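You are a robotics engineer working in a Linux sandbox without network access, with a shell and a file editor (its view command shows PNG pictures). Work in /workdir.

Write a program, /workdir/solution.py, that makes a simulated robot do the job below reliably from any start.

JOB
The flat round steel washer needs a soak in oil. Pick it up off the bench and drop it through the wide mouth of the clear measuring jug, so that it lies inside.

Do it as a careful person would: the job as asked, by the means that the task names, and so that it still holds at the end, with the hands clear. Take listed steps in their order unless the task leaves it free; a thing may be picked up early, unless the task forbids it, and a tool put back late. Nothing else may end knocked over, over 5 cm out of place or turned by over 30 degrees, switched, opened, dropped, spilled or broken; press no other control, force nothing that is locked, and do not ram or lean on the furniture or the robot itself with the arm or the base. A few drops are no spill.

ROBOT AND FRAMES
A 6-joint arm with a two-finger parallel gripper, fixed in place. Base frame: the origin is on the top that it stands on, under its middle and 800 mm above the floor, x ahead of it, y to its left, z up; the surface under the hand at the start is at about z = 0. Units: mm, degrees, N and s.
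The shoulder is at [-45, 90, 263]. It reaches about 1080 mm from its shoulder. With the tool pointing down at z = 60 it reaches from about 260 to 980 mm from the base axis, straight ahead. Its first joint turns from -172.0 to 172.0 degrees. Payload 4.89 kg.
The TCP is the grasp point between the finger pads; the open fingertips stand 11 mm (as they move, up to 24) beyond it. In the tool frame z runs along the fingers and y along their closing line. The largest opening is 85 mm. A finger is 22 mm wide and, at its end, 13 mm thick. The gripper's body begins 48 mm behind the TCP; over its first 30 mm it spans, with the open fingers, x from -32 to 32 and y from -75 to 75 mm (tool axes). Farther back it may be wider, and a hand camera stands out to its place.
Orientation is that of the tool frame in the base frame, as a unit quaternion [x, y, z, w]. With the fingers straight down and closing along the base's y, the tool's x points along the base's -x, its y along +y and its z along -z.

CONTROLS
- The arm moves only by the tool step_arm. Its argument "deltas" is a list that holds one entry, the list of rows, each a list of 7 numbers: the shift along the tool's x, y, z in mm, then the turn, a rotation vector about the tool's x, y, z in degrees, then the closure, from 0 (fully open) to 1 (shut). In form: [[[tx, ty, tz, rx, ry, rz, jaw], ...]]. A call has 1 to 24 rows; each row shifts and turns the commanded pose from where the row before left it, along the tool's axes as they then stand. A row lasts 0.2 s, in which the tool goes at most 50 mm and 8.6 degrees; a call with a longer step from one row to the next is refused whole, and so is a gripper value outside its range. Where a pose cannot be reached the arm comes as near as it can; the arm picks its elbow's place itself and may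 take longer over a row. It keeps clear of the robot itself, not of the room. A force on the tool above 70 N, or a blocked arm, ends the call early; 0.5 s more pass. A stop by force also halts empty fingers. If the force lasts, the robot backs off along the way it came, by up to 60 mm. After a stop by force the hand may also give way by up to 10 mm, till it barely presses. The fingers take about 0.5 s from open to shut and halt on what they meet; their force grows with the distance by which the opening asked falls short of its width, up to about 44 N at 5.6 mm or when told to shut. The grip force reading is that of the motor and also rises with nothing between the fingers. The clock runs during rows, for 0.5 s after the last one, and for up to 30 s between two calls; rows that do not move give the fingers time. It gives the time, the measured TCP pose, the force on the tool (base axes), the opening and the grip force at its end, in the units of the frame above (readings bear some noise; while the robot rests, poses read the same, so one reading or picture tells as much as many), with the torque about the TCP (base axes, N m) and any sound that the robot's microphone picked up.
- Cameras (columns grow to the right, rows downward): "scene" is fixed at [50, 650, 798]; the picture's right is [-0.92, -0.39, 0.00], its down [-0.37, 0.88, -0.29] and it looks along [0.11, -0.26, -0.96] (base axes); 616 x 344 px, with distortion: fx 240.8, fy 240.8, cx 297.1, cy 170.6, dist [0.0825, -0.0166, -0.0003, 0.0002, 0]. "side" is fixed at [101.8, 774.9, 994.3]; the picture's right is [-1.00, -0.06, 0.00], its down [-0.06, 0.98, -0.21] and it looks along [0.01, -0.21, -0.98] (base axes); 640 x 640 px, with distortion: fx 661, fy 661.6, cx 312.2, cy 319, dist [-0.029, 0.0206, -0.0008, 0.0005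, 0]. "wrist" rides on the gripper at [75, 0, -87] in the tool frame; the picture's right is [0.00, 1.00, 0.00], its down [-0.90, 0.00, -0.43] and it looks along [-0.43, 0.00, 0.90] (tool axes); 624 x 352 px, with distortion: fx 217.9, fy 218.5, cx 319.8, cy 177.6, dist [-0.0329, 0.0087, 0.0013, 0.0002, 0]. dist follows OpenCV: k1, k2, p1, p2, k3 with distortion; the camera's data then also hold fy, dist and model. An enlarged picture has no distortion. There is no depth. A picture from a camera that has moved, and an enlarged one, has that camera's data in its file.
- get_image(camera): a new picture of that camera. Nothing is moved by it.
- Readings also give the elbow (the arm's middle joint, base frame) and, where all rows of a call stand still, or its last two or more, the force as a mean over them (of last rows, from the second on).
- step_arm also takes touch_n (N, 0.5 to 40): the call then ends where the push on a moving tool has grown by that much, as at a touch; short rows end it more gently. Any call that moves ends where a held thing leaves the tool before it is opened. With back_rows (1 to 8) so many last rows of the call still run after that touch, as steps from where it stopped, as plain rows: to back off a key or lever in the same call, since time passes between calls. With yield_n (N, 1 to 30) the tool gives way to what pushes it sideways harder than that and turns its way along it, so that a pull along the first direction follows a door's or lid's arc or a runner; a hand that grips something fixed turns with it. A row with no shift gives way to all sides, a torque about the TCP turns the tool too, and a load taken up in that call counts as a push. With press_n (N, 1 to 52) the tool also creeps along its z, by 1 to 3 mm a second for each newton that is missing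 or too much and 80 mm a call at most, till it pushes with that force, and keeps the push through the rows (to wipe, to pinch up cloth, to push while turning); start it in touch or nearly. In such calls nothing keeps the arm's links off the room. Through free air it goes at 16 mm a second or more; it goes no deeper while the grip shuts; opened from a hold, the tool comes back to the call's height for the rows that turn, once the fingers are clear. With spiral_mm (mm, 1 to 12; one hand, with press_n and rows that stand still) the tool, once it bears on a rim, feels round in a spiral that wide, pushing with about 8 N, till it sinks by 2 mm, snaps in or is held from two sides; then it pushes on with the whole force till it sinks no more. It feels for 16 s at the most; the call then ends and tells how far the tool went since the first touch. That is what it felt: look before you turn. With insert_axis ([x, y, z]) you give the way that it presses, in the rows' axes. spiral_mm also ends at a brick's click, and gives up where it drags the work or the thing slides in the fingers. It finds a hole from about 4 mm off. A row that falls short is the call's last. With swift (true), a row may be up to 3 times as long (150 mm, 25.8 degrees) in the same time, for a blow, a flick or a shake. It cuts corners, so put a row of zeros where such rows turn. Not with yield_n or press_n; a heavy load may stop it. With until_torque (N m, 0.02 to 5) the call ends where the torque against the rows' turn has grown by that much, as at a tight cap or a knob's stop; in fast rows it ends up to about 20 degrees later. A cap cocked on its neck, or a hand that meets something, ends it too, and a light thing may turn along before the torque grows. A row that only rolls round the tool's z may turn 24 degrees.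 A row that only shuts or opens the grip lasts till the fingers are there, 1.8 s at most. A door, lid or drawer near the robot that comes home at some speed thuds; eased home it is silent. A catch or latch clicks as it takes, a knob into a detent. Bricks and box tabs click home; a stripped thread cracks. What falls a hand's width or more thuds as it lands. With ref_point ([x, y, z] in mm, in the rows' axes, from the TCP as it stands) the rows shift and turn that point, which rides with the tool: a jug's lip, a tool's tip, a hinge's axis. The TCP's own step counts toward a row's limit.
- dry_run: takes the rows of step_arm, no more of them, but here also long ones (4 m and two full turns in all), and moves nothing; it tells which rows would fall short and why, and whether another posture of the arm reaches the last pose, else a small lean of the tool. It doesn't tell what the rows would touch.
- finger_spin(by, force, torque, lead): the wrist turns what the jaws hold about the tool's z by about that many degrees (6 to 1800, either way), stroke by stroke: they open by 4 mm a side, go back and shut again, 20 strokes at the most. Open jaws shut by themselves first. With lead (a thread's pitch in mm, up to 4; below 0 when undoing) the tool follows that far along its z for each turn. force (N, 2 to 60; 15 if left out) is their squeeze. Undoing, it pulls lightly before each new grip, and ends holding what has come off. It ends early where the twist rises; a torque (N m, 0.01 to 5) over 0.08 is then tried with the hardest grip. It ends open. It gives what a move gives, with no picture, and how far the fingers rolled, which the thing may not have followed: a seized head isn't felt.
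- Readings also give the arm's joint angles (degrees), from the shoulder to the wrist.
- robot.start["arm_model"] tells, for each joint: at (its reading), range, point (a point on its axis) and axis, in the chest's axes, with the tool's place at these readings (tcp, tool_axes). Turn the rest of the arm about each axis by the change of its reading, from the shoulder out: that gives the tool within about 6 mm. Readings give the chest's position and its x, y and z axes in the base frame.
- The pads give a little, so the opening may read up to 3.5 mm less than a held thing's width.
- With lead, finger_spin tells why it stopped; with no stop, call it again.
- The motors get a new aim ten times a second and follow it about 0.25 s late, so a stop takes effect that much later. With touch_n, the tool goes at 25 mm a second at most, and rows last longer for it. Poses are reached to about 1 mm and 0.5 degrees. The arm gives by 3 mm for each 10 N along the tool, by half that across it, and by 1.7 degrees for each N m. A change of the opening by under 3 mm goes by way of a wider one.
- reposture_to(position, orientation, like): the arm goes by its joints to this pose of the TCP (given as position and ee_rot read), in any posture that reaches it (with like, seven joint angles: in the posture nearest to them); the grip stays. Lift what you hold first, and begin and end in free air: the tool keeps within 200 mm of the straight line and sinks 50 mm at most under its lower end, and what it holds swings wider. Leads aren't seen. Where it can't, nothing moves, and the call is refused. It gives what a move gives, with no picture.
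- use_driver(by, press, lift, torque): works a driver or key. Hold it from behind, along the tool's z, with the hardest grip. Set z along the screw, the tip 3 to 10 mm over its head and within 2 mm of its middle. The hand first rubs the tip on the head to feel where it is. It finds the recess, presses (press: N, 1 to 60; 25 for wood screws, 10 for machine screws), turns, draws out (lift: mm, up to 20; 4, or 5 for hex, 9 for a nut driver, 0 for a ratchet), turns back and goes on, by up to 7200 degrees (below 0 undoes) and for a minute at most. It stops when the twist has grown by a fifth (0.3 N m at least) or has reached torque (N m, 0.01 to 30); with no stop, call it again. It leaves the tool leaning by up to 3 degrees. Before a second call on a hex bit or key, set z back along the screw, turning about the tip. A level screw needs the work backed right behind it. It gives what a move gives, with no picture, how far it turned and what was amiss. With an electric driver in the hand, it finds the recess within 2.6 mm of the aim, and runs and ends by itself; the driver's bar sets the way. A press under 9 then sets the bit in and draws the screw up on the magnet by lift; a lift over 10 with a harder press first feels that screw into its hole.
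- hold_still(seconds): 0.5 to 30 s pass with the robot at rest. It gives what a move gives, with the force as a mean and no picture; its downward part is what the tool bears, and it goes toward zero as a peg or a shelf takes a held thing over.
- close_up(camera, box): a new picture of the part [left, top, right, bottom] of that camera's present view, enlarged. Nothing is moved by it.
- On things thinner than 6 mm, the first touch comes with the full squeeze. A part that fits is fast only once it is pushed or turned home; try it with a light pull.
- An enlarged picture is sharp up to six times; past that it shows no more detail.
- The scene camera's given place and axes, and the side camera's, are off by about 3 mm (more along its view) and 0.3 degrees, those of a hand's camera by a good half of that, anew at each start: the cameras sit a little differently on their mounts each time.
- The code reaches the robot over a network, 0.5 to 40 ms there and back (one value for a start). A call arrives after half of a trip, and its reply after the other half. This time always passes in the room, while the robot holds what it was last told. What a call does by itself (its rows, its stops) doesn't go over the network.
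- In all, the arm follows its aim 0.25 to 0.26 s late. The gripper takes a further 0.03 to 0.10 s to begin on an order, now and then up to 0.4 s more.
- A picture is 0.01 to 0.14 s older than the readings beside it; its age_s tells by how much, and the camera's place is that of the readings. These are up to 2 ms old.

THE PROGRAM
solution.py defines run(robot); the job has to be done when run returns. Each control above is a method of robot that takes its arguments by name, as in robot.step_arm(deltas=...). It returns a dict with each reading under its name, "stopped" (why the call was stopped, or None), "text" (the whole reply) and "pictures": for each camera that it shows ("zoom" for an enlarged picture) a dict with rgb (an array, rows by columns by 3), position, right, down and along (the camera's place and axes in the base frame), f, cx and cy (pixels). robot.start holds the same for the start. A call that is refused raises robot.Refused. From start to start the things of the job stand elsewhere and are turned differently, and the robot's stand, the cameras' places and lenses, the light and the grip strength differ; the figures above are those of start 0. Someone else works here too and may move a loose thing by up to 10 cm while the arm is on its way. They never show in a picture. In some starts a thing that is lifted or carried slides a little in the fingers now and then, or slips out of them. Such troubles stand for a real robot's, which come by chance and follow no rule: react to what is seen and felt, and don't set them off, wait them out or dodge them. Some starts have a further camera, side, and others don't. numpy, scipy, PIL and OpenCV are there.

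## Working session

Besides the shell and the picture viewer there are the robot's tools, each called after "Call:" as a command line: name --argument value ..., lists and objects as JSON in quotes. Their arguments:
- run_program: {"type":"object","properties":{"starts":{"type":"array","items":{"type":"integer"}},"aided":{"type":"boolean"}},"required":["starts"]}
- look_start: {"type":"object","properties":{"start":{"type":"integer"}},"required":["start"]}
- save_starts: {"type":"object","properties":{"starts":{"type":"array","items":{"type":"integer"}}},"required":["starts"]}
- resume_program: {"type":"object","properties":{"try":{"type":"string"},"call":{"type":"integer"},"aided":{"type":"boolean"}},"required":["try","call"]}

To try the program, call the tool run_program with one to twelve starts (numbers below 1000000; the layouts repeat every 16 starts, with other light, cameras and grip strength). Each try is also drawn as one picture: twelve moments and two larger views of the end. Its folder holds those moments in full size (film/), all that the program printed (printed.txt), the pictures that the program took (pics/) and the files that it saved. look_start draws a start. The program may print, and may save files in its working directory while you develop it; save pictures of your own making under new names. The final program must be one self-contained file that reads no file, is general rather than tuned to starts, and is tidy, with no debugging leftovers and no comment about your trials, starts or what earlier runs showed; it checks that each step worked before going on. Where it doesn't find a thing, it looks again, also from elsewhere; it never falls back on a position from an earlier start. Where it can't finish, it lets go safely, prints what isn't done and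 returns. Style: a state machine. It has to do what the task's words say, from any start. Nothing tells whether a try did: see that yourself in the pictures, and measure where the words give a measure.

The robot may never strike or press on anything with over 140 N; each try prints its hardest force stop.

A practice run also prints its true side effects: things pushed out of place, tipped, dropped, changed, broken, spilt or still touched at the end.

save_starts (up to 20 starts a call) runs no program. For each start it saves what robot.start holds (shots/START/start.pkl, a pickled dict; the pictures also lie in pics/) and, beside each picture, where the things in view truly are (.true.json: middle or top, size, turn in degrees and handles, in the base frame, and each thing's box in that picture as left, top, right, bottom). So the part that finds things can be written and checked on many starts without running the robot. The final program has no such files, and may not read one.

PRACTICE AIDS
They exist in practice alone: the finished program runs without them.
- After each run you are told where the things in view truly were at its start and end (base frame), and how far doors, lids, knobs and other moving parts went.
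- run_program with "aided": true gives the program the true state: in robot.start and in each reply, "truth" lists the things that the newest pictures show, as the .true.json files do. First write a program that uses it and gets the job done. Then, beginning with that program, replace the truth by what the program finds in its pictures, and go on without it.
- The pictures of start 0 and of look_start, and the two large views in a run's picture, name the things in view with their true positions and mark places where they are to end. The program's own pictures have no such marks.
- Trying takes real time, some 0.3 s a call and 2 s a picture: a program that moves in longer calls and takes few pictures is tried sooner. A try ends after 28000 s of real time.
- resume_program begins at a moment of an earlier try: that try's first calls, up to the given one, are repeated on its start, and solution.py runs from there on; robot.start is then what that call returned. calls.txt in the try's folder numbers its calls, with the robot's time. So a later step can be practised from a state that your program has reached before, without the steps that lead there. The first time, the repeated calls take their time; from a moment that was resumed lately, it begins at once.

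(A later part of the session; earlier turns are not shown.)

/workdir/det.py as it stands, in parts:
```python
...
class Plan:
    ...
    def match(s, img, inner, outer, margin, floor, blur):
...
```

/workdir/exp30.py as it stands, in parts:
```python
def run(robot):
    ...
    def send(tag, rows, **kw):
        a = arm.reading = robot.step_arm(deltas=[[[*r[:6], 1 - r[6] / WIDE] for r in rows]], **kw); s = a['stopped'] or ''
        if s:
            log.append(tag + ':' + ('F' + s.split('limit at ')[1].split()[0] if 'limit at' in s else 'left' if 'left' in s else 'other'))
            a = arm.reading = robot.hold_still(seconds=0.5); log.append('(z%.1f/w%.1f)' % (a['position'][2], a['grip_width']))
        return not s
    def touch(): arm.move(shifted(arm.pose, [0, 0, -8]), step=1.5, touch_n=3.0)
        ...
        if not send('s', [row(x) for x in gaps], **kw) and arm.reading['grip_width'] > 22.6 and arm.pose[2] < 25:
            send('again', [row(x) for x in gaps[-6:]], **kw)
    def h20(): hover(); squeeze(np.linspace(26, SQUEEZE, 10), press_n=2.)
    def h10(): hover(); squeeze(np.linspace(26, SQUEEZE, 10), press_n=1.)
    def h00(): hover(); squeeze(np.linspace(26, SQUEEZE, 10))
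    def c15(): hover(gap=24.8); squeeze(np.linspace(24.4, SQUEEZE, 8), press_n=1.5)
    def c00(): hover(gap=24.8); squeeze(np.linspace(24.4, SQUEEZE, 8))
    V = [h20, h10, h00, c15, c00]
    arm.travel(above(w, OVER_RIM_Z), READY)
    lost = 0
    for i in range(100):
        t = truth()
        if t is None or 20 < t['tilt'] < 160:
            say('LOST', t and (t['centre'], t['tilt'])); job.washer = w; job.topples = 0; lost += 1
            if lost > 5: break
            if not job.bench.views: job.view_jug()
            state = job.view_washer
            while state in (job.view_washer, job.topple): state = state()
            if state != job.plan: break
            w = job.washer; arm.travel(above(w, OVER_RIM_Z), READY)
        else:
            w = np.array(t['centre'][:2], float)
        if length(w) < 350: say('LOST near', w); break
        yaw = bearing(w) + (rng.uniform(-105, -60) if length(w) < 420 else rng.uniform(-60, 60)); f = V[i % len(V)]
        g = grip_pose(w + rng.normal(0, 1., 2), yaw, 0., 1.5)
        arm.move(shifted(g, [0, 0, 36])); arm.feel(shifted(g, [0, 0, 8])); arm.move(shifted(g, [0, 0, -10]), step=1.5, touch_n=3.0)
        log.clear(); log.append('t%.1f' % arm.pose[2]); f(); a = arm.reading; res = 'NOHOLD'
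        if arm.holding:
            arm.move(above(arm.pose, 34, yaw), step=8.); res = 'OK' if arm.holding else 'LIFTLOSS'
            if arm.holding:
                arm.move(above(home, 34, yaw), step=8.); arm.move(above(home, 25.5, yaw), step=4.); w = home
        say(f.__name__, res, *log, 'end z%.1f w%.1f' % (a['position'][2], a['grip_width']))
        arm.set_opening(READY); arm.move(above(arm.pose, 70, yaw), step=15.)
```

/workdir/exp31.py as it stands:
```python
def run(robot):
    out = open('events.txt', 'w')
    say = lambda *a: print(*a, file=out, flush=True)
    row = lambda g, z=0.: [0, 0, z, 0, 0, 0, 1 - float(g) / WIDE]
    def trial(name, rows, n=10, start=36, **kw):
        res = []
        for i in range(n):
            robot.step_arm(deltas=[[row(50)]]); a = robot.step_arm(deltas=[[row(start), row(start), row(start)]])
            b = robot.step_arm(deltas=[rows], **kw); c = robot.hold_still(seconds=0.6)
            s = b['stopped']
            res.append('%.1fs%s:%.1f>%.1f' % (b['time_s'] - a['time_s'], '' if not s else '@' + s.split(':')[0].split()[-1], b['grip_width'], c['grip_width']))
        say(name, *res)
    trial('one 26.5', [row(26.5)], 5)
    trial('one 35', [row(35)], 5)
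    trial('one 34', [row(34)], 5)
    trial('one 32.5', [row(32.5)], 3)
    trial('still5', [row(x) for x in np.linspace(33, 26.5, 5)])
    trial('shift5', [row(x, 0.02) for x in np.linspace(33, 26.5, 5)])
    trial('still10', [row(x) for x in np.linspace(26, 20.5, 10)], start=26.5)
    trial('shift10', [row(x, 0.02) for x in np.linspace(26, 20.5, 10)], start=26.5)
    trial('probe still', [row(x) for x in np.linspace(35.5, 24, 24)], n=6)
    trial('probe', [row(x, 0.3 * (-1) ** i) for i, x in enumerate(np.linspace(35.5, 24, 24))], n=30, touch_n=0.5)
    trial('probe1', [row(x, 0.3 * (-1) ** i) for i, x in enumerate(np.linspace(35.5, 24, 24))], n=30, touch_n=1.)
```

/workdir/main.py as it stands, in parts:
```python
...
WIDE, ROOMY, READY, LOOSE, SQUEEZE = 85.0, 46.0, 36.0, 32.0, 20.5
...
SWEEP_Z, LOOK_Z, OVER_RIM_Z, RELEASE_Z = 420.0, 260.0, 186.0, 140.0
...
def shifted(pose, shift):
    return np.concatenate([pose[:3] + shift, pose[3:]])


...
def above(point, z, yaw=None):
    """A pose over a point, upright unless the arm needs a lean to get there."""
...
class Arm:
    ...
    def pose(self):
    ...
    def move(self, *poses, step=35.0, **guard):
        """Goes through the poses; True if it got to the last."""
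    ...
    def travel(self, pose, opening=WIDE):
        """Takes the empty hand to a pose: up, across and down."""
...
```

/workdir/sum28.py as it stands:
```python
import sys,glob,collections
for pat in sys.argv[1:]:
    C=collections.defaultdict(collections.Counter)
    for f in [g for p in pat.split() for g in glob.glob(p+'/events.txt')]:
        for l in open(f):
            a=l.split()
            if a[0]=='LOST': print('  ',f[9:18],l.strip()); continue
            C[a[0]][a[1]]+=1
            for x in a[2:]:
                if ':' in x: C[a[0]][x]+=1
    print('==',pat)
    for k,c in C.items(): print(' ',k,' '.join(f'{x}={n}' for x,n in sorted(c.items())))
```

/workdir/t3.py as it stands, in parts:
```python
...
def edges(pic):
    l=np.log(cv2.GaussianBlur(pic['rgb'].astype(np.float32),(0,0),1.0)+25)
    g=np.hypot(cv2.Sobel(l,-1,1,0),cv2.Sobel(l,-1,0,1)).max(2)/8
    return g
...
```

```bash
cd /workdir && cat runs/051*/events.txt
```

```text
one 26.5 0.9s:26.1>26.1 0.9s:26.1>26.1 0.9s:26.1>26.1 0.9s:26.9>26.9 0.9s:27.0>27.0
one 35 0.7s:35.9>35.9 0.7s:36.1>36.1 0.7s:36.0>36.0 0.7s:35.7>35.7 0.7s:35.7>35.7
one 34 1.2s:33.2>33.2 1.2s:34.3>34.3 1.2s:34.6>34.6 1.2s:34.0>34.0 1.2s:33.9>33.9
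one 32.5 1.2s:33.0>33.0 1.2s:32.6>32.6 1.2s:32.8>32.8
still5 2.0s:27.1>27.1 1.5s:30.9>26.8 1.5s:31.4>26.1 2.0s:27.1>27.1 2.0s:26.4>26.4 2.0s:26.2>26.2 1.5s:31.3>26.6 2.0s:25.9>25.9 1.5s:31.1>26.2 2.0s:26.4>26.4
shift5 1.5s:31.7>26.9 1.5s:30.6>27.1 2.0s:26.4>26.4 1.5s:26.5>26.5 1.5s:31.9>26.6 1.5s:31.2>25.9 2.0s:27.3>27.3 2.0s:26.9>26.9 2.0s:26.5>26.5 1.5s:31.5>26.3
still10 3.5s:20.7>20.7 3.2s:20.2>20.2 3.2s:20.7>20.7 2.9s:19.9>19.9 2.7s:20.4>20.4 3.4s:20.8>20.8 2.9s:21.0>21.0 3.8s:20.2>20.2 3.4s:19.9>19.9 3.0s:20.5>20.5
shift10 3.4s:19.9>19.9 3.4s:20.6>20.6 3.2s:20.5>20.5 3.2s:20.5>20.5 3.4s:20.5>20.5 3.4s:20.6>20.6 3.2s:19.7>19.7 3.2s:20.2>20.2 3.4s:20.7>20.7 3.1s:20.4>20.4
probe still 6.8s:23.6>23.6 6.5s:24.0>24.0 6.8s:24.0>24.0 6.8s:23.5>23.5 6.6s:23.4>23.4 6.5s:24.7>24.7
probe 6.8s:24.3>24.3 7.1s:23.7>23.7 6.4s:24.8>24.8 7.4s:24.6>24.6 7.3s:24.0>24.0 7.1s:23.8>23.8 6.5s:24.9>24.9 6.1s:24.1>24.1 6.3s:24.8>24.8 6.9s:24.1>24.1 6.8s:24.1>24.1 5.9s:24.6>24.6 6.5s:24.0>24.0 6.8s:25.0>25.0 6.7s:23.9>23.9 7.4s:24.0>24.0 6.8s:25.1>25.1 6.1s:23.6>23.6 6.5s:24.9>24.9 6.4s:24.4>24.4 6.5s:23.9>23.9 6.5s:24.5>24.5 6.6s:23.9>23.9 6.3s:24.9>24.9 6.3s:24.4>24.4 7.0s:24.5>24.5 6.9s:23.7>23.7 6.3s:23.6>23.6 6.6s:24.0>24.0 6.3s:24.5>24.5
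probe1 6.9s:23.6>23.6 6.5s:24.1>24.1 6.3s:24.2>24.2 7.1s:24.2>24.2 6.9s:23.8>23.8 6.4s:24.0>24.0 6.6s:24.9>24.9 6.3s:23.7>23.7 6.4s:24.7>24.7 6.5s:23.4>23.4 6.7s:24.0>24.0 6.4s:24.9>24.9 6.3s:23.8>23.8 6.5s:25.0>25.0 6.8s:25.0>25.0 7.1s:24.0>24.0 7.2s:24.1>24.1 6.8s:24.3>24.3 6.5s:24.5>24.5 6.2s:24.8>24.8 6.8s:23.9>23.9 6.3s:24.5>24.5 6.2s:25.2>25.2 6.6s:23.9>23.9 6.0s:23.5>23.5 6.1s:25.0>25.0 6.6s:24.6>24.6 6.5s:24.9>24.9 7.0s:24.5>24.5 6.3s:24.5>24.5
```

```bash
cd /workdir && python3 - <<'EOF'
s=open('exp30.py').read()
a=s.index("    def h20():"); b=s.index("    arm.travel(above(w, OVER_RIM_Z), READY)\n    lost")
new='''    def probe(gaps):
        arm.opening = SQUEEZE
        if not send('s', [row(x, 0.01) for x in gaps], touch_n=20.) and arm.reading['grip_width'] > 22.6 and arm.pose[2] < 25:
            send('again', [row(SQUEEZE)] * 3)
    def direct(lift=1.2, gap=27., again=True):
        arm.move(shifted(arm.pose, [0, 0, lift])); arm.opening = gap; log.append('hz%.1f' % arm.pose[2])
        send('h', [row(gap)] * 3)
        if again: touch()
        log.append('z%.1f/w%.1f' % (arm.pose[2], arm.reading['grip_width']))
    def ramp(): direct(); probe(np.linspace(26, SQUEEZE, 10))
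    def once(): direct(); probe([SQUEEZE] * 4)
    def twice(): direct(); probe([23.] * 5 + [SQUEEZE] * 5)
    def simple():
        arm.move(shifted(arm.pose, [0, 0, 1.0])); log.append('hz%.1f' % arm.pose[2]); probe((33.0, 31.5, 30.0, *np.linspace(28, SQUEEZE, 12)))
    V = [ramp, once, twice, simple]
'''
s=s[:a]+new+s[b:]
s=s.replace("'left' if 'left' in s else 'other'","'left' if 'left' in s else 'T'").replace("range(100)","range(120)")
open('exp32.py','w').write(s)
EOF
cat main.py exp32.py > solution.py; python3 -c "import ast;ast.parse(open('solution.py').read())"
```

```text
(no output)
```

Call:
run_program --starts '[28,60,92,10,106,58]' --aided true

```text
start 28: the program ran to its end; ended at 1803 s after 1500 calls; force stops 0; side effects: none; picture: runs/052_start28/film.png
truly, at the start (base frame, mm): washer middle [230.0, 318.0, 1.0], turned -64.0 degrees; measuring jug middle [682.0, 366.0, 73.0], turned -140.0 degrees; lid thumb screw middle [579.0, 276.0, 69.0], turned -139.0 degrees; lid thumb screw middle [653.0, 191.0, 69.0], turned -139.0 degrees; module lid middle [555.0, 180.0, 70.0], turned -139.0 degrees; lid thumb screw middle [457.0, 170.0, 69.0], turned -139.0 degrees; lid thumb screw middle [531.0, 85.0, 69.0], turned -139.0 degrees; electronic module middle [547.0, 189.0, 30.0], turned -139.0 degrees
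truly, at the end (base frame, mm): washer middle [223.0, 316.0, 1.0], turned -63.0 degrees; measuring jug middle [682.0, 366.0, 73.0], turned -140.0 degrees; bolt middle [320.0, 387.0, 9.0], turned -135.0 degrees; left bench drawer middle [403.0, 304.0, -125.0], slid to 0.0 (shut 0.0, open 360.0); lid thumb screw middle [457.0, 170.0, 69.0], turned -139.0 degrees; electronic module middle [547.0, 189.0, 30.0], turned -139.0 degrees; module lid middle [555.0, 180.0, 70.0], turned -139.0 degrees; lid thumb screw middle [579.0, 276.0, 69.0], turned -139.0 degrees; lid thumb screw middle [531.0, 85.0, 69.0], turned -139.0 degrees; contact pins middle [382.0, -56.0, 16.0], slid to -0.0 (shut 0.0, open 2.0); lid thumb screw middle [653.0, 191.0, 69.0], turned -139.0 degrees
truly, parts that move: left bench drawer slides from 0 (shut) to 360 (open) mm: 0 at the start, 0 to 0 on the way, 0 at the end; contact pins slides from 0 (shut) to 2 (open) mm: -0 at the start, -0 to -0 on the way, -0 at the end

start 60: the program ran to its end; ended at 1836 s after 1484 calls; force stops 0; side effects: none; picture: runs/052_start60/film.png
truly, at the start (base frame, mm): washer middle [230.0, 318.0, 1.0], turned -64.0 degrees; measuring jug middle [682.0, 366.0, 73.0], turned -140.0 degrees; lid thumb screw middle [457.0, 170.0, 69.0], turned -139.0 degrees; lid thumb screw middle [579.0, 276.0, 69.0], turned -139.0 degrees; module lid middle [555.0, 180.0, 70.0], turned -139.0 degrees; bolt middle [320.0, 387.0, 9.0], turned -135.0 degrees; lid thumb screw middle [531.0, 85.0, 69.0], turned -139.0 degrees; lid thumb screw middle [653.0, 191.0, 69.0], turned -139.0 degrees; electronic module middle [547.0, 189.0, 30.0], turned -139.0 degrees
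truly, at the end (base frame, mm): washer middle [227.0, 319.0, 1.0], turned -62.0 degrees; measuring jug middle [682.0, 366.0, 73.0], turned -140.0 degrees; bolt middle [320.0, 387.0, 9.0], turned -135.0 degrees; left bench drawer middle [403.0, 304.0, -125.0], slid to 0.0 (shut 0.0, open 360.0); lid thumb screw middle [457.0, 170.0, 69.0], turned -139.0 degrees; electronic module middle [547.0, 189.0, 30.0], turned -139.0 degrees; lid thumb screw middle [579.0, 276.0, 69.0], turned -139.0 degrees; module lid middle [555.0, 180.0, 70.0], turned -139.0 degrees; lid thumb screw middle [531.0, 85.0, 69.0], turned -139.0 degrees; contact pins middle [382.0, -56.0, 16.0], slid to -0.0 (shut 0.0, open 2.0); lid thumb screw middle [653.0, 191.0, 69.0], turned -139.0 degrees
truly, parts that move: left bench drawer slides from 0 (shut) to 360 (open) mm: 0 at the start, 0 to 0 on the way, 0 at the end; contact pins slides from 0 (shut) to 2 (open) mm: -0 at the start, -0 to -0 on the way, -0 at the end

start 92: the program ran to its end; ended at 1793 s after 1496 calls; force stops 1, the hardest at 70 N; side effects: none; picture: runs/052_start92/film.png
truly, at the start (base frame, mm): washer middle [230.0, 318.0, 1.0], turned -64.0 degrees; measuring jug middle [682.0, 366.0, 73.0], turned -140.0 degrees
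truly, at the end (base frame, mm): washer middle [227.0, 322.0, 1.0], turned -59.0 degrees; measuring jug middle [682.0, 366.0, 73.0], turned -140.0 degrees; bolt middle [320.0, 387.0, 9.0], turned -135.0 degrees; left bench drawer middle [403.0, 304.0, -125.0], slid to 0.0 (shut 0.0, open 360.0); lid thumb screw middle [457.0, 170.0, 69.0], turned -139.0 degrees; electronic module middle [547.0, 189.0, 30.0], turned -139.0 degrees; lid thumb screw middle [579.0, 276.0, 69.0], turned -139.0 degrees; module lid middle [555.0, 180.0, 70.0], turned -139.0 degrees; lid thumb screw middle [531.0, 85.0, 69.0], turned -139.0 degrees; lid thumb screw middle [653.0, 191.0, 69.0], turned -139.0 degrees
truly, parts that move: left bench drawer slides from 0 (shut) to 360 (open) mm: 0 at the start, 0 to 0 on the way, 0 at the end; contact pins slides from 0 (shut) to 2 (open) mm: -0 at the start, -0 to -0 on the way, -0 at the end

start 10: the program ran to its end; ended at 1915 s after 1491 calls; force stops 2, the hardest at 70 N; side effects: none; picture: runs/052_start10/film.png
truly, at the start (base frame, mm): washer middle [-1.0, 431.0, 1.0], turned -114.0 degrees; measuring jug middle [143.0, 914.0, 73.0], turned 135.0 degrees; lid thumb screw middle [153.0, 443.0, 69.0], turned -94.0 degrees; lid thumb screw middle [265.0, 435.0, 69.0], turned -94.0 degrees; module lid middle [215.0, 520.0, 70.0], turned -94.0 degrees; lid thumb screw middle [165.0, 605.0, 69.0], turned -94.0 degrees; red nest clamp middle [260.0, 71.0, 222.0], turned to 95.0 degrees (shut -2.0, open 95.0); lid thumb screw middle [277.0, 597.0, 69.0], turned -94.0 degrees; electronic module middle [203.0, 521.0, 30.0], turned -94.0 degrees
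truly, at the end (base frame, mm): washer middle [-3.0, 427.0, 1.0], turned -145.0 degrees; measuring jug middle [143.0, 914.0, 73.0], turned 135.0 degrees; bolt middle [-48.0, 500.0, 9.0], turned -90.0 degrees; lid thumb screw middle [153.0, 443.0, 69.0], turned -94.0 degrees; left bench drawer middle [20.0, 500.0, -125.0], slid to 0.0 (shut 0.0, open 360.0); electronic module middle [203.0, 521.0, 30.0], turned -94.0 degrees; module lid middle [215.0, 520.0, 70.0], turned -94.0 degrees; lid thumb screw middle [165.0, 605.0, 69.0], turned -94.0 degrees; lid thumb screw middle [265.0, 435.0, 69.0], turned -94.0 degrees; lid thumb screw middle [277.0, 597.0, 69.0], turned -94.0 degrees
truly, parts that move: red nest clamp turns from -2 (shut) to 95 (open) degrees: 95 at the start, 95 to 95 on the way, 95 at the end; left bench drawer slides from 0 (shut) to 360 (open) mm: 0 at the start, 0 to 0 on the way, 0 at the end; contact pins slides from 0 (shut) to 2 (open) mm: -0 at the start, -0 to -0 on the way, -0 at the end

start 106: the program ran to its end; ended at 1911 s after 1444 calls; force stops 0; side effects: none; picture: runs/052_start106/film.png
truly, at the start (base frame, mm): washer middle [-1.0, 431.0, 1.0], turned -114.0 degrees; measuring jug middle [143.0, 914.0, 73.0], turned 135.0 degrees; bolt middle [-48.0, 500.0, 9.0], turned -90.0 degrees; lid thumb screw middle [165.0, 605.0, 69.0], turned -94.0 degrees; lid thumb screw middle [154.0, 443.0, 69.0], turned -94.0 degrees; module lid middle [215.0, 520.0, 70.0], turned -94.0 degrees
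truly, at the end (base frame, mm): washer middle [-1.0, 429.0, 1.0], turned -79.0 degrees; measuring jug middle [143.0, 914.0, 73.0], turned 135.0 degrees; bolt middle [-48.0, 500.0, 9.0], turned -90.0 degrees; lid thumb screw middle [154.0, 443.0, 69.0], turned -94.0 degrees; electronic module middle [203.0, 521.0, 30.0], turned -94.0 degrees; module lid middle [215.0, 520.0, 70.0], turned -94.0 degrees; lid thumb screw middle [165.0, 605.0, 69.0], turned -94.0 degrees; lid thumb screw middle [265.0, 435.0, 69.0], turned -94.0 degrees; lid thumb screw middle [277.0, 597.0, 69.0], turned -94.0 degrees; contact pins middle [260.0, 230.0, 16.0], slid to -0.0 (shut 0.0, open 2.0); ink pad middle [460.0, 435.0, 8.0], turned -90.0 degrees
truly, parts that move: left bench drawer slides from 0 (shut) to 360 (open) mm: 0 at the start, 0 to 0 on the way, 0 at the end; contact pins slides from 0 (shut) to 2 (open) mm: -0 at the start, -0 to -0 on the way, -0 at the end; red nest clamp turns from -2 (shut) to 95 (open) degrees: 95 at the start, 95 to 95 on the way, 95 at the end

start 58: the program ran to its end; ended at 1888 s after 1471 calls; force stops 1, the hardest at 262 N; side effects: none; picture: runs/052_start58/film.png
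truly, at the start (base frame, mm): washer middle [-1.0, 431.0, 1.0], turned -114.0 degrees; measuring jug middle [143.0, 914.0, 73.0], turned 135.0 degrees; bolt middle [-48.0, 500.0, 9.0], turned -90.0 degrees
truly, at the end (base frame, mm): washer middle [5.0, 428.0, 1.0], turned -113.0 degrees; measuring jug middle [143.0, 914.0, 73.0], turned 135.0 degrees; bolt middle [-48.0, 500.0, 9.0], turned -90.0 degrees; lid thumb screw middle [154.0, 443.0, 69.0], turned -94.0 degrees; left bench drawer middle [20.0, 500.0, -125.0], slid to 0.0 (shut 0.0, open 360.0); electronic module middle [203.0, 521.0, 30.0], turned -94.0 degrees; module lid middle [215.0, 520.0, 70.0], turned -94.0 degrees; lid thumb screw middle [165.0, 605.0, 69.0], turned -94.0 degrees; lid thumb screw middle [265.0, 435.0, 69.0], turned -94.0 degrees; lid thumb screw middle [277.0, 597.0, 69.0], turned -94.0 degrees; ink pad middle [460.0, 435.0, 8.0], turned -90.0 degrees
truly, parts that move: left bench drawer slides from 0 (shut) to 360 (open) mm: 0 at the start, 0 to 0 on the way, 0 at the end; red nest clamp turns from -2 (shut) to 95 (open) degrees: 95 at the start, 95 to 95 on the way, 95 at the end; contact pins slides from 0 (shut) to 2 (open) mm: -0 at the start, -0 to -0 on the way, -0 at the end
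```

```bash
cd /workdir; python3 sum28.py 'runs/052*' | uniq | tail -20; grep "F[0-9]" runs/052*/events.txt | cut -c10-; grep -h -v " OK" runs/052*/events.txt | sort | cut -c1-110 | head -40
```

```text
   start60/e LOST ([221.0, 312.0, 12.0], 90)
== runs/052*
  ramp LIFTLOSS=3 NOHOLD=7 OK=170 s:T=4 s:left=1
  once LIFTLOSS=7 NOHOLD=17 OK=156 s:F70=1 s:T=2 s:left=3
  twice LIFTLOSS=9 NOHOLD=8 OK=163 s:F262=1 s:T=2 s:left=3
  simple LIFTLOSS=6 NOHOLD=28 OK=146 s:T=2 s:left=2
start10/events.txt:once OK t23.1 hz24.1 z23.9/w26.7 s:F70 (z24.0/w23.1) end z24.0 w23.1
start58/events.txt:twice LIFTLOSS t22.9 hz23.9 z23.7/w27.3 s:F262 (z26.6/w23.6) end z26.6 w23.6
LOST ([221.0, 312.0, 12.0], 90)
once LIFTLOSS t22.9 hz23.8 z23.7/w26.8 end z23.9 w23.3
once LIFTLOSS t22.9 hz24.5 z23.9/w27.2 end z26.3 w21.4
once LIFTLOSS t22.9 hz24.6 z24.0/w26.7 end z24.2 w23.2
once LIFTLOSS t23.1 hz23.6 z23.5/w27.4 end z24.1 w23.3
once LIFTLOSS t23.1 hz23.9 z23.8/w26.8 end z24.1 w23.2
once LIFTLOSS t23.1 hz24.0 z23.7/w27.1 end z24.0 w23.5
once LIFTLOSS t23.1 hz24.1 z23.8/w27.2 end z26.3 w21.8
once NOHOLD t22.1 hz22.3 z24.5/w27.8 end z26.4 w19.5
once NOHOLD t22.9 hz24.0 z23.9/w26.7 end z26.2 w20.9
once NOHOLD t22.9 hz24.0 z23.9/w27.2 end z26.5 w20.0
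once NOHOLD t22.9 hz24.6 z24.0/w26.7 end z26.2 w20.9
once NOHOLD t23.0 hz23.9 z23.8/w26.7 s:left (z26.6/w20.6) end z26.6 w20.6
once NOHOLD t23.0 hz24.0 z23.8/w27.1 end z26.3 w21.0
once NOHOLD t23.0 hz24.1 z23.8/w27.3 s:left (z26.7/w20.6) end z26.7 w20.6
once NOHOLD t23.0 hz24.7 z24.0/w26.9 end z26.5 w20.7
once NOHOLD t23.1 hz23.8 z23.7/w26.7 s:T (z26.2/w21.1) end z26.2 w21.1
once NOHOLD t23.1 hz23.9 z23.8/w27.3 end z26.2 w21.0
once NOHOLD t23.1 hz24.0 z23.8/w27.3 end z26.3 w20.7
once NOHOLD t23.1 hz24.0 z23.9/w27.3 end z26.5 w21.1
once NOHOLD t23.1 hz24.1 z23.8/w27.2 end z26.3 w21.0
once NOHOLD t23.1 hz24.2 z24.1/w27.3 end z26.3 w21.2
once NOHOLD t23.1 hz24.3 z25.0/w27.1 end z26.5 w20.1
once NOHOLD t23.2 hz24.1 z23.9/w27.4 end z26.1 w21.2
once NOHOLD t23.3 hz24.2 z24.0/w27.2 s:T (z26.2/w20.4) end z26.2 w20.4
ramp LIFTLOSS t23.1 hz24.0 z25.8/w27.4 s:T (z25.9/w22.9) end z25.9 w22.9
ramp LIFTLOSS t23.1 hz24.5 z24.0/w26.5 end z24.2 w24.1
ramp LIFTLOSS t23.1 hz24.7 z23.9/w26.9 end z24.1 w24.1
ramp NOHOLD t22.8 hz24.0 z24.8/w27.3 end z26.3 w21.3
ramp NOHOLD t22.9 hz24.2 z23.8/w27.0 s:T (z26.6/w20.6) end z26.6 w20.6
ramp NOHOLD t23.0 hz23.8 z24.9/w27.1 end z26.4 w20.7
ramp NOHOLD t23.1 hz23.9 z23.7/w26.6 end z26.2 w20.9
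ramp NOHOLD t23.1 hz23.9 z23.8/w27.3 s:T (z27.0/w20.0) end z27.0 w20.0
ramp NOHOLD t23.1 hz24.2 z23.9/w27.3 s:T (z26.5/w20.3) end z26.5 w20.3
ramp NOHOLD t23.2 hz23.9 z23.7/w27.5 s:left (z26.9/w20.7) end z26.9 w20.7
simple LIFTLOSS t22.8 hz24.0 end z26.2 w21.5
simple LIFTLOSS t22.9 hz22.9 end z24.1 w23.2
simple LIFTLOSS t22.9 hz23.9 end z24.0 w23.1
simple LIFTLOSS t23.0 hz23.0 s:T (z24.0/w23.9) end z24.1 w23.0
simple LIFTLOSS t23.0 hz23.9 end z23.9 w24.1
```

```bash
cd /workdir && python3 - <<'EOF'
s=open('exp31.py').read()
s=s[:s.index("    trial('one 26.5'")]
s+='''    for d in (3.1, 3.6, 4.0, 4.5, 5.0, 5.5, 6.2):
        trial('one -%.1f' % d, [row(24.5 - d)], 4, start=24.5)
    for d in (3.1, 4.0, 5.0, 6.2):
        trial('shift -%.1f' % d, [row(24.5 - d, 0.05)], 4, start=24.5)
'''
open('exp33.py','w').write(s)
EOF
cat main.py exp33.py > solution.py
```

```text
(no output)
```

Call:
run_program --starts '[92]' --aided true

```text
start 92: the program ran to its end; ended at 189 s after 176 calls; force stops 0; side effects: none; picture: runs/053_start92/film.png
truly, at the start (base frame, mm): washer middle [230.0, 318.0, 1.0], turned -64.0 degrees; measuring jug middle [682.0, 366.0, 73.0], turned -140.0 degrees
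truly, at the end (base frame, mm): washer middle [230.0, 318.0, 1.0], turned -64.0 degrees; measuring jug middle [682.0, 366.0, 73.0], turned -140.0 degrees
```

```bash
cd /workdir && cat runs/053*/events.txt
```

```text
one -3.1 0.8s:21.0>21.0 0.7s:21.2>21.2 1.2s:21.4>21.4 1.1s:21.2>21.2
one -3.6 0.7s:21.6>21.6 1.2s:21.3>21.3 1.3s:21.1>21.1 1.2s:21.3>21.3
one -4.0 1.2s:20.4>20.4 1.3s:20.4>20.4 0.7s:20.2>20.2 1.2s:20.5>20.5
one -4.5 1.0s:20.4>20.4 0.9s:20.6>20.6 0.9s:20.3>20.3 1.0s:19.7>20.6
one -5.0 0.9s:19.0>19.0 0.9s:19.1>19.1 1.0s:19.2>19.2 0.7s:19.6>19.6
one -5.5 0.9s:19.0>19.0 0.9s:19.3>19.3 0.9s:19.4>19.4 0.9s:19.2>19.2
one -6.2 0.9s:18.2>18.2 0.9s:18.0>18.0 0.9s:18.1>18.1 0.9s:17.7>17.7
shift -3.1 1.2s:21.9>21.9 1.2s:21.6>21.6 1.2s:21.8>21.8 1.2s:21.6>21.6
shift -4.0 0.9s:20.8>20.8 0.9s:21.0>21.0 0.7s:20.9>20.9 0.7s:21.2>21.2
shift -5.0 0.9s:19.7>19.7 0.9s:19.7>19.7 0.7s:19.5>19.5 0.9s:19.5>19.5
shift -6.2 0.9s:19.0>19.0 0.7s:18.4>18.4 0.9s:18.4>18.4 0.9s:18.2>18.2
```

```bash
cd /workdir && cat > sum32.py <<'EOF'
import sys,glob,re,collections,numpy as np
R=[]
for f in [g for p in sys.argv[1:] for g in glob.glob(p+'/events.txt')]:
    for l in open(f):
        m=re.match(r'(\w+) (\w+) t([\d.]+) hz([\d.]+).*? z([\d.]+)/w([\d.]+).*end z([\d.]+) w([\d.]+)',l)
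        if m: R.append((m[1],m[2],*map(float,m.groups()[2:]),'F' in l.split(' ',2)[2]))
def table(name,key,edges):
    print(name,end=': ')
    for a,b in zip(edges,edges[1:]):
        S=[r for r in R if a<=key(r)<b]
        print('[%.1f,%.1f) %d/%d'%(a,b,sum(r[6]>25.3 for r in S),len(S)),end='  ')
    print()
print('ride-overs / n')
table('z2-t',lambda r:r[4]-r[2],[-1,.5,.7,.9,1.1,1.3,1.6,5])
table('z2',lambda r:r[4],[20,23.65,23.85,24.05,24.25,24.5,30])
table('hz',lambda r:r[3],[20,23.5,23.9,24.1,24.4,24.7,30])
table('w',lambda r:r[5],[20,24,24.5,25,26,26.5,27,27.5,40])
C=collections.defaultdict(lambda:[0,0])
for r in R: C[r[0]][0]+=r[6]>25.3; C[r[0]][1]+=1
print(dict(C))
EOF
python3 sum32.py 'runs/052*'; python3 sum32.py 'runs/050*'
```

```text
ride-overs / n
z2-t: [-1.0,0.5) 0/6  [0.5,0.7) 14/189  [0.7,0.9) 10/198  [0.9,1.1) 10/107  [1.1,1.3) 1/31  [1.3,1.6) 0/3  [1.6,5.0) 6/6  
z2: [20.0,23.6) 0/25  [23.6,23.9) 18/285  [23.9,24.1) 16/211  [24.1,24.2) 1/12  [24.2,24.5) 0/1  [24.5,30.0) 6/6  
hz: [20.0,23.5) 1/22  [23.5,23.9) 3/64  [23.9,24.1) 20/249  [24.1,24.4) 13/138  [24.4,24.7) 3/42  [24.7,30.0) 1/25  
w: [20.0,24.0) 0/0  [24.0,24.5) 0/0  [24.5,25.0) 0/0  [25.0,26.0) 0/0  [26.0,26.5) 0/1  [26.5,27.0) 10/183  [27.0,27.5) 28/314  [27.5,40.0) 3/42  
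{'ramp': [8, 180], 'once': [19, 180], 'twice': [14, 180]}
ride-overs / n
z2-t: [-1.0,0.5) 0/4  [0.5,0.7) 8/128  [0.7,0.9) 10/168  [0.9,1.1) 11/128  [1.1,1.3) 2/58  [1.3,1.6) 0/13  [1.6,5.0) 4/4  
z2: [20.0,23.6) 0/15  [23.6,23.9) 11/186  [23.9,24.1) 14/240  [24.1,24.2) 6/55  [24.2,24.5) 0/3  [24.5,30.0) 4/4  
hz: [20.0,23.5) 1/16  [23.5,23.9) 6/88  [23.9,24.1) 16/227  [24.1,24.4) 5/122  [24.4,24.7) 2/36  [24.7,30.0) 5/14  
w: [20.0,24.0) 0/2  [24.0,24.5) 3/33  [24.5,25.0) 5/89  [25.0,26.0) 8/99  [26.0,26.5) 4/90  [26.5,27.0) 13/137  [27.0,27.5) 2/53  [27.5,40.0) 0/0  
{'h20': [7, 103], 'h10': [10, 100], 'h00': [4, 100], 'c15': [6, 100], 'c00': [8, 100]}
```

```bash
cd /workdir && python3 - <<'EOF'
s=open('exp32.py').read()
a=s.index("    def direct("); b=s.index("    arm.travel(above(w, OVER_RIM_Z), READY)\n    lost")
new='''    def direct(*gaps):
        z = arm.pose[2]
        arm.move(shifted(arm.pose, [0, 0, 1.2])); arm.opening = gaps[-1]; log.append('hz%.1f' % arm.pose[2])
        send('h', [row(g) for g in gaps for _ in range(3)])
        touch()
        log.append('z%.1f/w%.1f' % (arm.pose[2], arm.reading['grip_width']))
        if arm.pose[2] > z + 1.6: log.append('high:1'); return False
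        return True
    def hard(*gaps):
        probe([g for g in gaps for _ in range(4)])
    def ramp(): direct(27.) and probe(np.linspace(26, SQUEEZE, 10))
    def snug(): direct(24.6) and hard(20.0)
    def snug2(): direct(29.5, 24.6) and hard(20.0)
    def snug3(): direct(29., 24.0) and hard(19.4)
    def snugtap(): direct(28.5) and hard(23.8, 19.3)
    V = [ramp, snug, snug2, snug3, snugtap]
'''
s=s[:a]+new+s[b:]
s=s.replace("if arm.holding:\n            arm.move(above(arm.pose, 34, yaw), step=8.); res = 'OK' if arm.holding else 'LIFTLOSS'\n            if arm.holding:\n                arm.move(above(home, 34, yaw), step=8.); arm.move(above(home, 25.5, yaw), step=4.); w = home",
"if arm.holding:\n            arm.opening = last[0]; arm.move(above(arm.pose, 34, yaw), step=8.); res = 'OK' if arm.reading['grip_width'] > 22.3 else 'LIFTLOSS'\n            if res == 'OK':\n                arm.move(above(home, 34, yaw), step=8.); arm.move(above(home, 25.5, yaw), step=4.); w = home")
s=s.replace("    def probe(gaps):\n","    last = [0]\n    def probe(gaps):\n        last[0] = gaps[-1]\n").replace("[row(SQUEEZE)] * 3","[row(gaps[-1])] * 3").replace("range(120)","range(125)")
open('exp34.py','w').write(s)
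EOF
grep -c "last\[0\]" exp34.py; cat main.py exp34.py > solution.py; python3 -c "import ast;ast.parse(open('solution.py').read())"
```

```text
2
```

Call:
run_program --starts '[28,60,92,10,106,58]' --aided true

```text
start 28: the program ran to its end; ended at 1870 s after 1625 calls; force stops 0; side effects: none; picture: runs/054_start28/film.png
truly, at the start (base frame, mm): washer middle [230.0, 318.0, 1.0], turned -64.0 degrees; measuring jug middle [682.0, 366.0, 73.0], turned -140.0 degrees; lid thumb screw middle [579.0, 276.0, 69.0], turned -139.0 degrees; lid thumb screw middle [653.0, 191.0, 69.0], turned -139.0 degrees; module lid middle [555.0, 180.0, 70.0], turned -139.0 degrees; lid thumb screw middle [457.0, 170.0, 69.0], turned -139.0 degrees; lid thumb screw middle [531.0, 85.0, 69.0], turned -139.0 degrees; electronic module middle [547.0, 189.0, 30.0], turned -139.0 degrees
truly, at the end (base frame, mm): washer middle [222.0, 316.0, 1.0], turned -58.0 degrees; measuring jug middle [682.0, 366.0, 73.0], turned -140.0 degrees; bolt middle [320.0, 387.0, 9.0], turned -135.0 degrees; left bench drawer middle [403.0, 304.0, -125.0], slid to 0.0 (shut 0.0, open 360.0); lid thumb screw middle [457.0, 170.0, 69.0], turned -139.0 degrees; electronic module middle [547.0, 189.0, 30.0], turned -139.0 degrees; module lid middle [555.0, 180.0, 70.0], turned -139.0 degrees; lid thumb screw middle [579.0, 276.0, 69.0], turned -139.0 degrees; lid thumb screw middle [531.0, 85.0, 69.0], turned -139.0 degrees; contact pins middle [382.0, -56.0, 16.0], slid to -0.0 (shut 0.0, open 2.0); lid thumb screw middle [653.0, 191.0, 69.0], turned -139.0 degrees
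truly, parts that move: left bench drawer slides from 0 (shut) to 360 (open) mm: 0 at the start, 0 to 0 on the way, 0 at the end; contact pins slides from 0 (shut) to 2 (open) mm: -0 at the start, -0 to -0 on the way, -0 at the end

start 60: the program ran to its end; ended at 1834 s after 1566 calls; force stops 0; side effects: none; picture: runs/054_start60/film.png
truly, at the start (base frame, mm): washer middle [230.0, 318.0, 1.0], turned -64.0 degrees; measuring jug middle [682.0, 366.0, 73.0], turned -140.0 degrees; lid thumb screw middle [457.0, 170.0, 69.0], turned -139.0 degrees; lid thumb screw middle [579.0, 276.0, 69.0], turned -139.0 degrees; module lid middle [555.0, 180.0, 70.0], turned -139.0 degrees; bolt middle [320.0, 387.0, 9.0], turned -135.0 degrees; lid thumb screw middle [531.0, 85.0, 69.0], turned -139.0 degrees; lid thumb screw middle [653.0, 191.0, 69.0], turned -139.0 degrees; electronic module middle [547.0, 189.0, 30.0], turned -139.0 degrees
truly, at the end (base frame, mm): washer middle [229.0, 318.0, 1.0], turned -60.0 degrees; measuring jug middle [682.0, 366.0, 73.0], turned -140.0 degrees; bolt middle [320.0, 387.0, 9.0], turned -135.0 degrees; left bench drawer middle [403.0, 304.0, -125.0], slid to 0.0 (shut 0.0, open 360.0); lid thumb screw middle [457.0, 170.0, 69.0], turned -139.0 degrees; electronic module middle [547.0, 189.0, 30.0], turned -139.0 degrees; lid thumb screw middle [579.0, 276.0, 69.0], turned -139.0 degrees; module lid middle [555.0, 180.0, 70.0], turned -139.0 degrees; lid thumb screw middle [531.0, 85.0, 69.0], turned -139.0 degrees; contact pins middle [382.0, -56.0, 16.0], slid to -0.0 (shut 0.0, open 2.0); lid thumb screw middle [653.0, 191.0, 69.0], turned -139.0 degrees
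truly, parts that move: left bench drawer slides from 0 (shut) to 360 (open) mm: 0 at the start, 0 to 0 on the way, 0 at the end; contact pins slides from 0 (shut) to 2 (open) mm: -0 at the start, -0 to -0 on the way, -0 at the end

start 92: the program ran to its end; ended at 1842 s after 1589 calls; force stops 0; side effects: none; picture: runs/054_start92/film.png
truly, at the start (base frame, mm): washer middle [230.0, 318.0, 1.0], turned -64.0 degrees; measuring jug middle [682.0, 366.0, 73.0], turned -140.0 degrees
truly, at the end (base frame, mm): washer middle [226.0, 322.0, 1.0], turned -83.0 degrees; measuring jug middle [682.0, 366.0, 73.0], turned -140.0 degrees; bolt middle [320.0, 387.0, 9.0], turned -135.0 degrees; left bench drawer middle [403.0, 304.0, -125.0], slid to 0.0 (shut 0.0, open 360.0); lid thumb screw middle [457.0, 170.0, 69.0], turned -139.0 degrees; electronic module middle [547.0, 189.0, 30.0], turned -139.0 degrees; lid thumb screw middle [579.0, 276.0, 69.0], turned -139.0 degrees; module lid middle [555.0, 180.0, 70.0], turned -139.0 degrees; lid thumb screw middle [531.0, 85.0, 69.0], turned -139.0 degrees; lid thumb screw middle [653.0, 191.0, 69.0], turned -139.0 degrees
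truly, parts that move: left bench drawer slides from 0 (shut) to 360 (open) mm: 0 at the start, 0 to 0 on the way, 0 at the end; contact pins slides from 0 (shut) to 2 (open) mm: -0 at the start, -0 to -0 on the way, -0 at the end

start 10: the program ran to its end; ended at 1973 s after 1597 calls; force stops 0; side effects: none; picture: runs/054_start10/film.png
truly, at the start (base frame, mm): washer middle [-1.0, 431.0, 1.0], turned -114.0 degrees; measuring jug middle [143.0, 914.0, 73.0], turned 135.0 degrees; lid thumb screw middle [153.0, 443.0, 69.0], turned -94.0 degrees; lid thumb screw middle [265.0, 435.0, 69.0], turned -94.0 degrees; module lid middle [215.0, 520.0, 70.0], turned -94.0 degrees; lid thumb screw middle [165.0, 605.0, 69.0], turned -94.0 degrees; red nest clamp middle [260.0, 71.0, 222.0], turned to 95.0 degrees (shut -2.0, open 95.0); lid thumb screw middle [277.0, 597.0, 69.0], turned -94.0 degrees; electronic module middle [203.0, 521.0, 30.0], turned -94.0 degrees
truly, at the end (base frame, mm): washer middle [-2.0, 428.0, 1.0], turned -94.0 degrees; measuring jug middle [143.0, 914.0, 73.0], turned 135.0 degrees; bolt middle [-48.0, 500.0, 9.0], turned -90.0 degrees; lid thumb screw middle [153.0, 443.0, 69.0], turned -94.0 degrees; left bench drawer middle [20.0, 500.0, -125.0], slid to 0.0 (shut 0.0, open 360.0); electronic module middle [203.0, 521.0, 30.0], turned -94.0 degrees; module lid middle [215.0, 520.0, 70.0], turned -94.0 degrees; lid thumb screw middle [165.0, 605.0, 69.0], turned -94.0 degrees; lid thumb screw middle [265.0, 435.0, 69.0], turned -94.0 degrees; lid thumb screw middle [277.0, 597.0, 69.0], turned -94.0 degrees; ink pad middle [460.0, 435.0, 8.0], turned -90.0 degrees
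truly, parts that move: red nest clamp turns from -2 (shut) to 95 (open) degrees: 95 at the start, 95 to 95 on the way, 95 at the end; left bench drawer slides from 0 (shut) to 360 (open) mm: 0 at the start, 0 to 0 on the way, 0 at the end; contact pins slides from 0 (shut) to 2 (open) mm: -0 at the start, -0 to -0 on the way, -0 at the end

start 106: the program ran to its end; ended at 1897 s after 1480 calls; force stops 0; side effects: none; picture: runs/054_start106/film.png
truly, at the start (base frame, mm): washer middle [-1.0, 431.0, 1.0], turned -114.0 degrees; measuring jug middle [143.0, 914.0, 73.0], turned 135.0 degrees; bolt middle [-48.0, 500.0, 9.0], turned -90.0 degrees; lid thumb screw middle [165.0, 605.0, 69.0], turned -94.0 degrees; lid thumb screw middle [154.0, 443.0, 69.0], turned -94.0 degrees; module lid middle [215.0, 520.0, 70.0], turned -94.0 degrees
truly, at the end (base frame, mm): washer middle [-1.0, 426.0, 1.0], turned -78.0 degrees; measuring jug middle [143.0, 914.0, 73.0], turned 135.0 degrees; bolt middle [-48.0, 500.0, 9.0], turned -90.0 degrees; lid thumb screw middle [154.0, 443.0, 69.0], turned -94.0 degrees; electronic module middle [203.0, 521.0, 30.0], turned -94.0 degrees; module lid middle [215.0, 520.0, 70.0], turned -94.0 degrees; lid thumb screw middle [165.0, 605.0, 69.0], turned -94.0 degrees; lid thumb screw middle [265.0, 435.0, 69.0], turned -94.0 degrees; lid thumb screw middle [277.0, 597.0, 69.0], turned -94.0 degrees; contact pins middle [260.0, 230.0, 16.0], slid to -0.0 (shut 0.0, open 2.0); ink pad middle [460.0, 435.0, 8.0], turned -90.0 degrees
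truly, parts that move: left bench drawer slides from 0 (shut) to 360 (open) mm: 0 at the start, 0 to 0 on the way, 0 at the end; contact pins slides from 0 (shut) to 2 (open) mm: -0 at the start, -0 to -0 on the way, -0 at the end; red nest clamp turns from -2 (shut) to 95 (open) degrees: 95 at the start, 95 to 95 on the way, 95 at the end

start 58: the program ran to its end; ended at 1902 s after 1552 calls; force stops 1, the hardest at 72 N; side effects: none; picture: runs/054_start58/film.png
truly, at the start (base frame, mm): washer middle [-1.0, 431.0, 1.0], turned -114.0 degrees; measuring jug middle [143.0, 914.0, 73.0], turned 135.0 degrees; bolt middle [-48.0, 500.0, 9.0], turned -90.0 degrees
truly, at the end (base frame, mm): washer middle [0.0, 431.0, 1.0], turned -131.0 degrees; measuring jug middle [143.0, 914.0, 73.0], turned 135.0 degrees; bolt middle [-48.0, 500.0, 9.0], turned -90.0 degrees; lid thumb screw middle [154.0, 443.0, 69.0], turned -94.0 degrees; left bench drawer middle [20.0, 500.0, -125.0], slid to 0.0 (shut 0.0, open 360.0); electronic module middle [203.0, 521.0, 30.0], turned -94.0 degrees; module lid middle [215.0, 520.0, 70.0], turned -94.0 degrees; lid thumb screw middle [165.0, 605.0, 69.0], turned -94.0 degrees; lid thumb screw middle [265.0, 435.0, 69.0], turned -94.0 degrees; lid thumb screw middle [277.0, 597.0, 69.0], turned -94.0 degrees; ink pad middle [460.0, 435.0, 8.0], turned -90.0 degrees
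truly, parts that move: left bench drawer slides from 0 (shut) to 360 (open) mm: 0 at the start, 0 to 0 on the way, 0 at the end; red nest clamp turns from -2 (shut) to 95 (open) degrees: 95 at the start, 95 to 95 on the way, 95 at the end; contact pins slides from 0 (shut) to 2 (open) mm: -0 at the start, -0 to -0 on the way, -0 at the end
```

```bash
cd /workdir; python3 sum28.py 'runs/054*' | uniq | tail -20; grep "F[0-9]" runs/054*/events.txt | cut -c10-; python3 sum32.py 'runs/054*'
```

```text
== runs/054*
  ramp LIFTLOSS=5 NOHOLD=11 OK=134 high:1=2 s:T=1 s:left=2
  snug NOHOLD=24 OK=126 high:1=7 s:T=1 s:left=1
  snug2 LIFTLOSS=3 NOHOLD=15 OK=132 high:1=1 s:T=2
  snug3 LIFTLOSS=3 NOHOLD=47 OK=100 h:F72=1 high:1=8 s:T=12 s:left=6
  snugtap LIFTLOSS=3 NOHOLD=32 OK=115 high:1=1 s:T=15 s:left=7
start58/events.txt:snug3 OK t23.1 hz24.0 h:F72 (z24.1/w24.4) z24.1/w24.5 end z24.1 w23.1
ride-overs / n
z2-t: [-1.0,0.5) 1/16  [0.5,0.7) 26/162  [0.7,0.9) 35/241  [0.9,1.1) 18/182  [1.1,1.3) 19/109  [1.3,1.6) 13/21  [1.6,5.0) 6/18  
z2: [20.0,23.6) 4/49  [23.6,23.9) 21/211  [23.9,24.1) 44/330  [24.1,24.2) 29/126  [24.2,24.5) 7/9  [24.5,30.0) 13/24  
hz: [20.0,23.5) 3/28  [23.5,23.9) 4/83  [23.9,24.1) 48/349  [24.1,24.4) 40/192  [24.4,24.7) 19/67  [24.7,30.0) 5/31  
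w: [20.0,24.0) 16/72  [24.0,24.5) 27/165  [24.5,25.0) 25/151  [25.0,26.0) 7/61  [26.0,26.5) 0/3  [26.5,27.0) 9/70  [27.0,27.5) 4/67  [27.5,40.0) 31/161  
{'ramp': [12, 150], 'snug': [22, 150], 'snug2': [15, 150], 'snug3': [39, 150], 'snugtap': [31, 150]}
```

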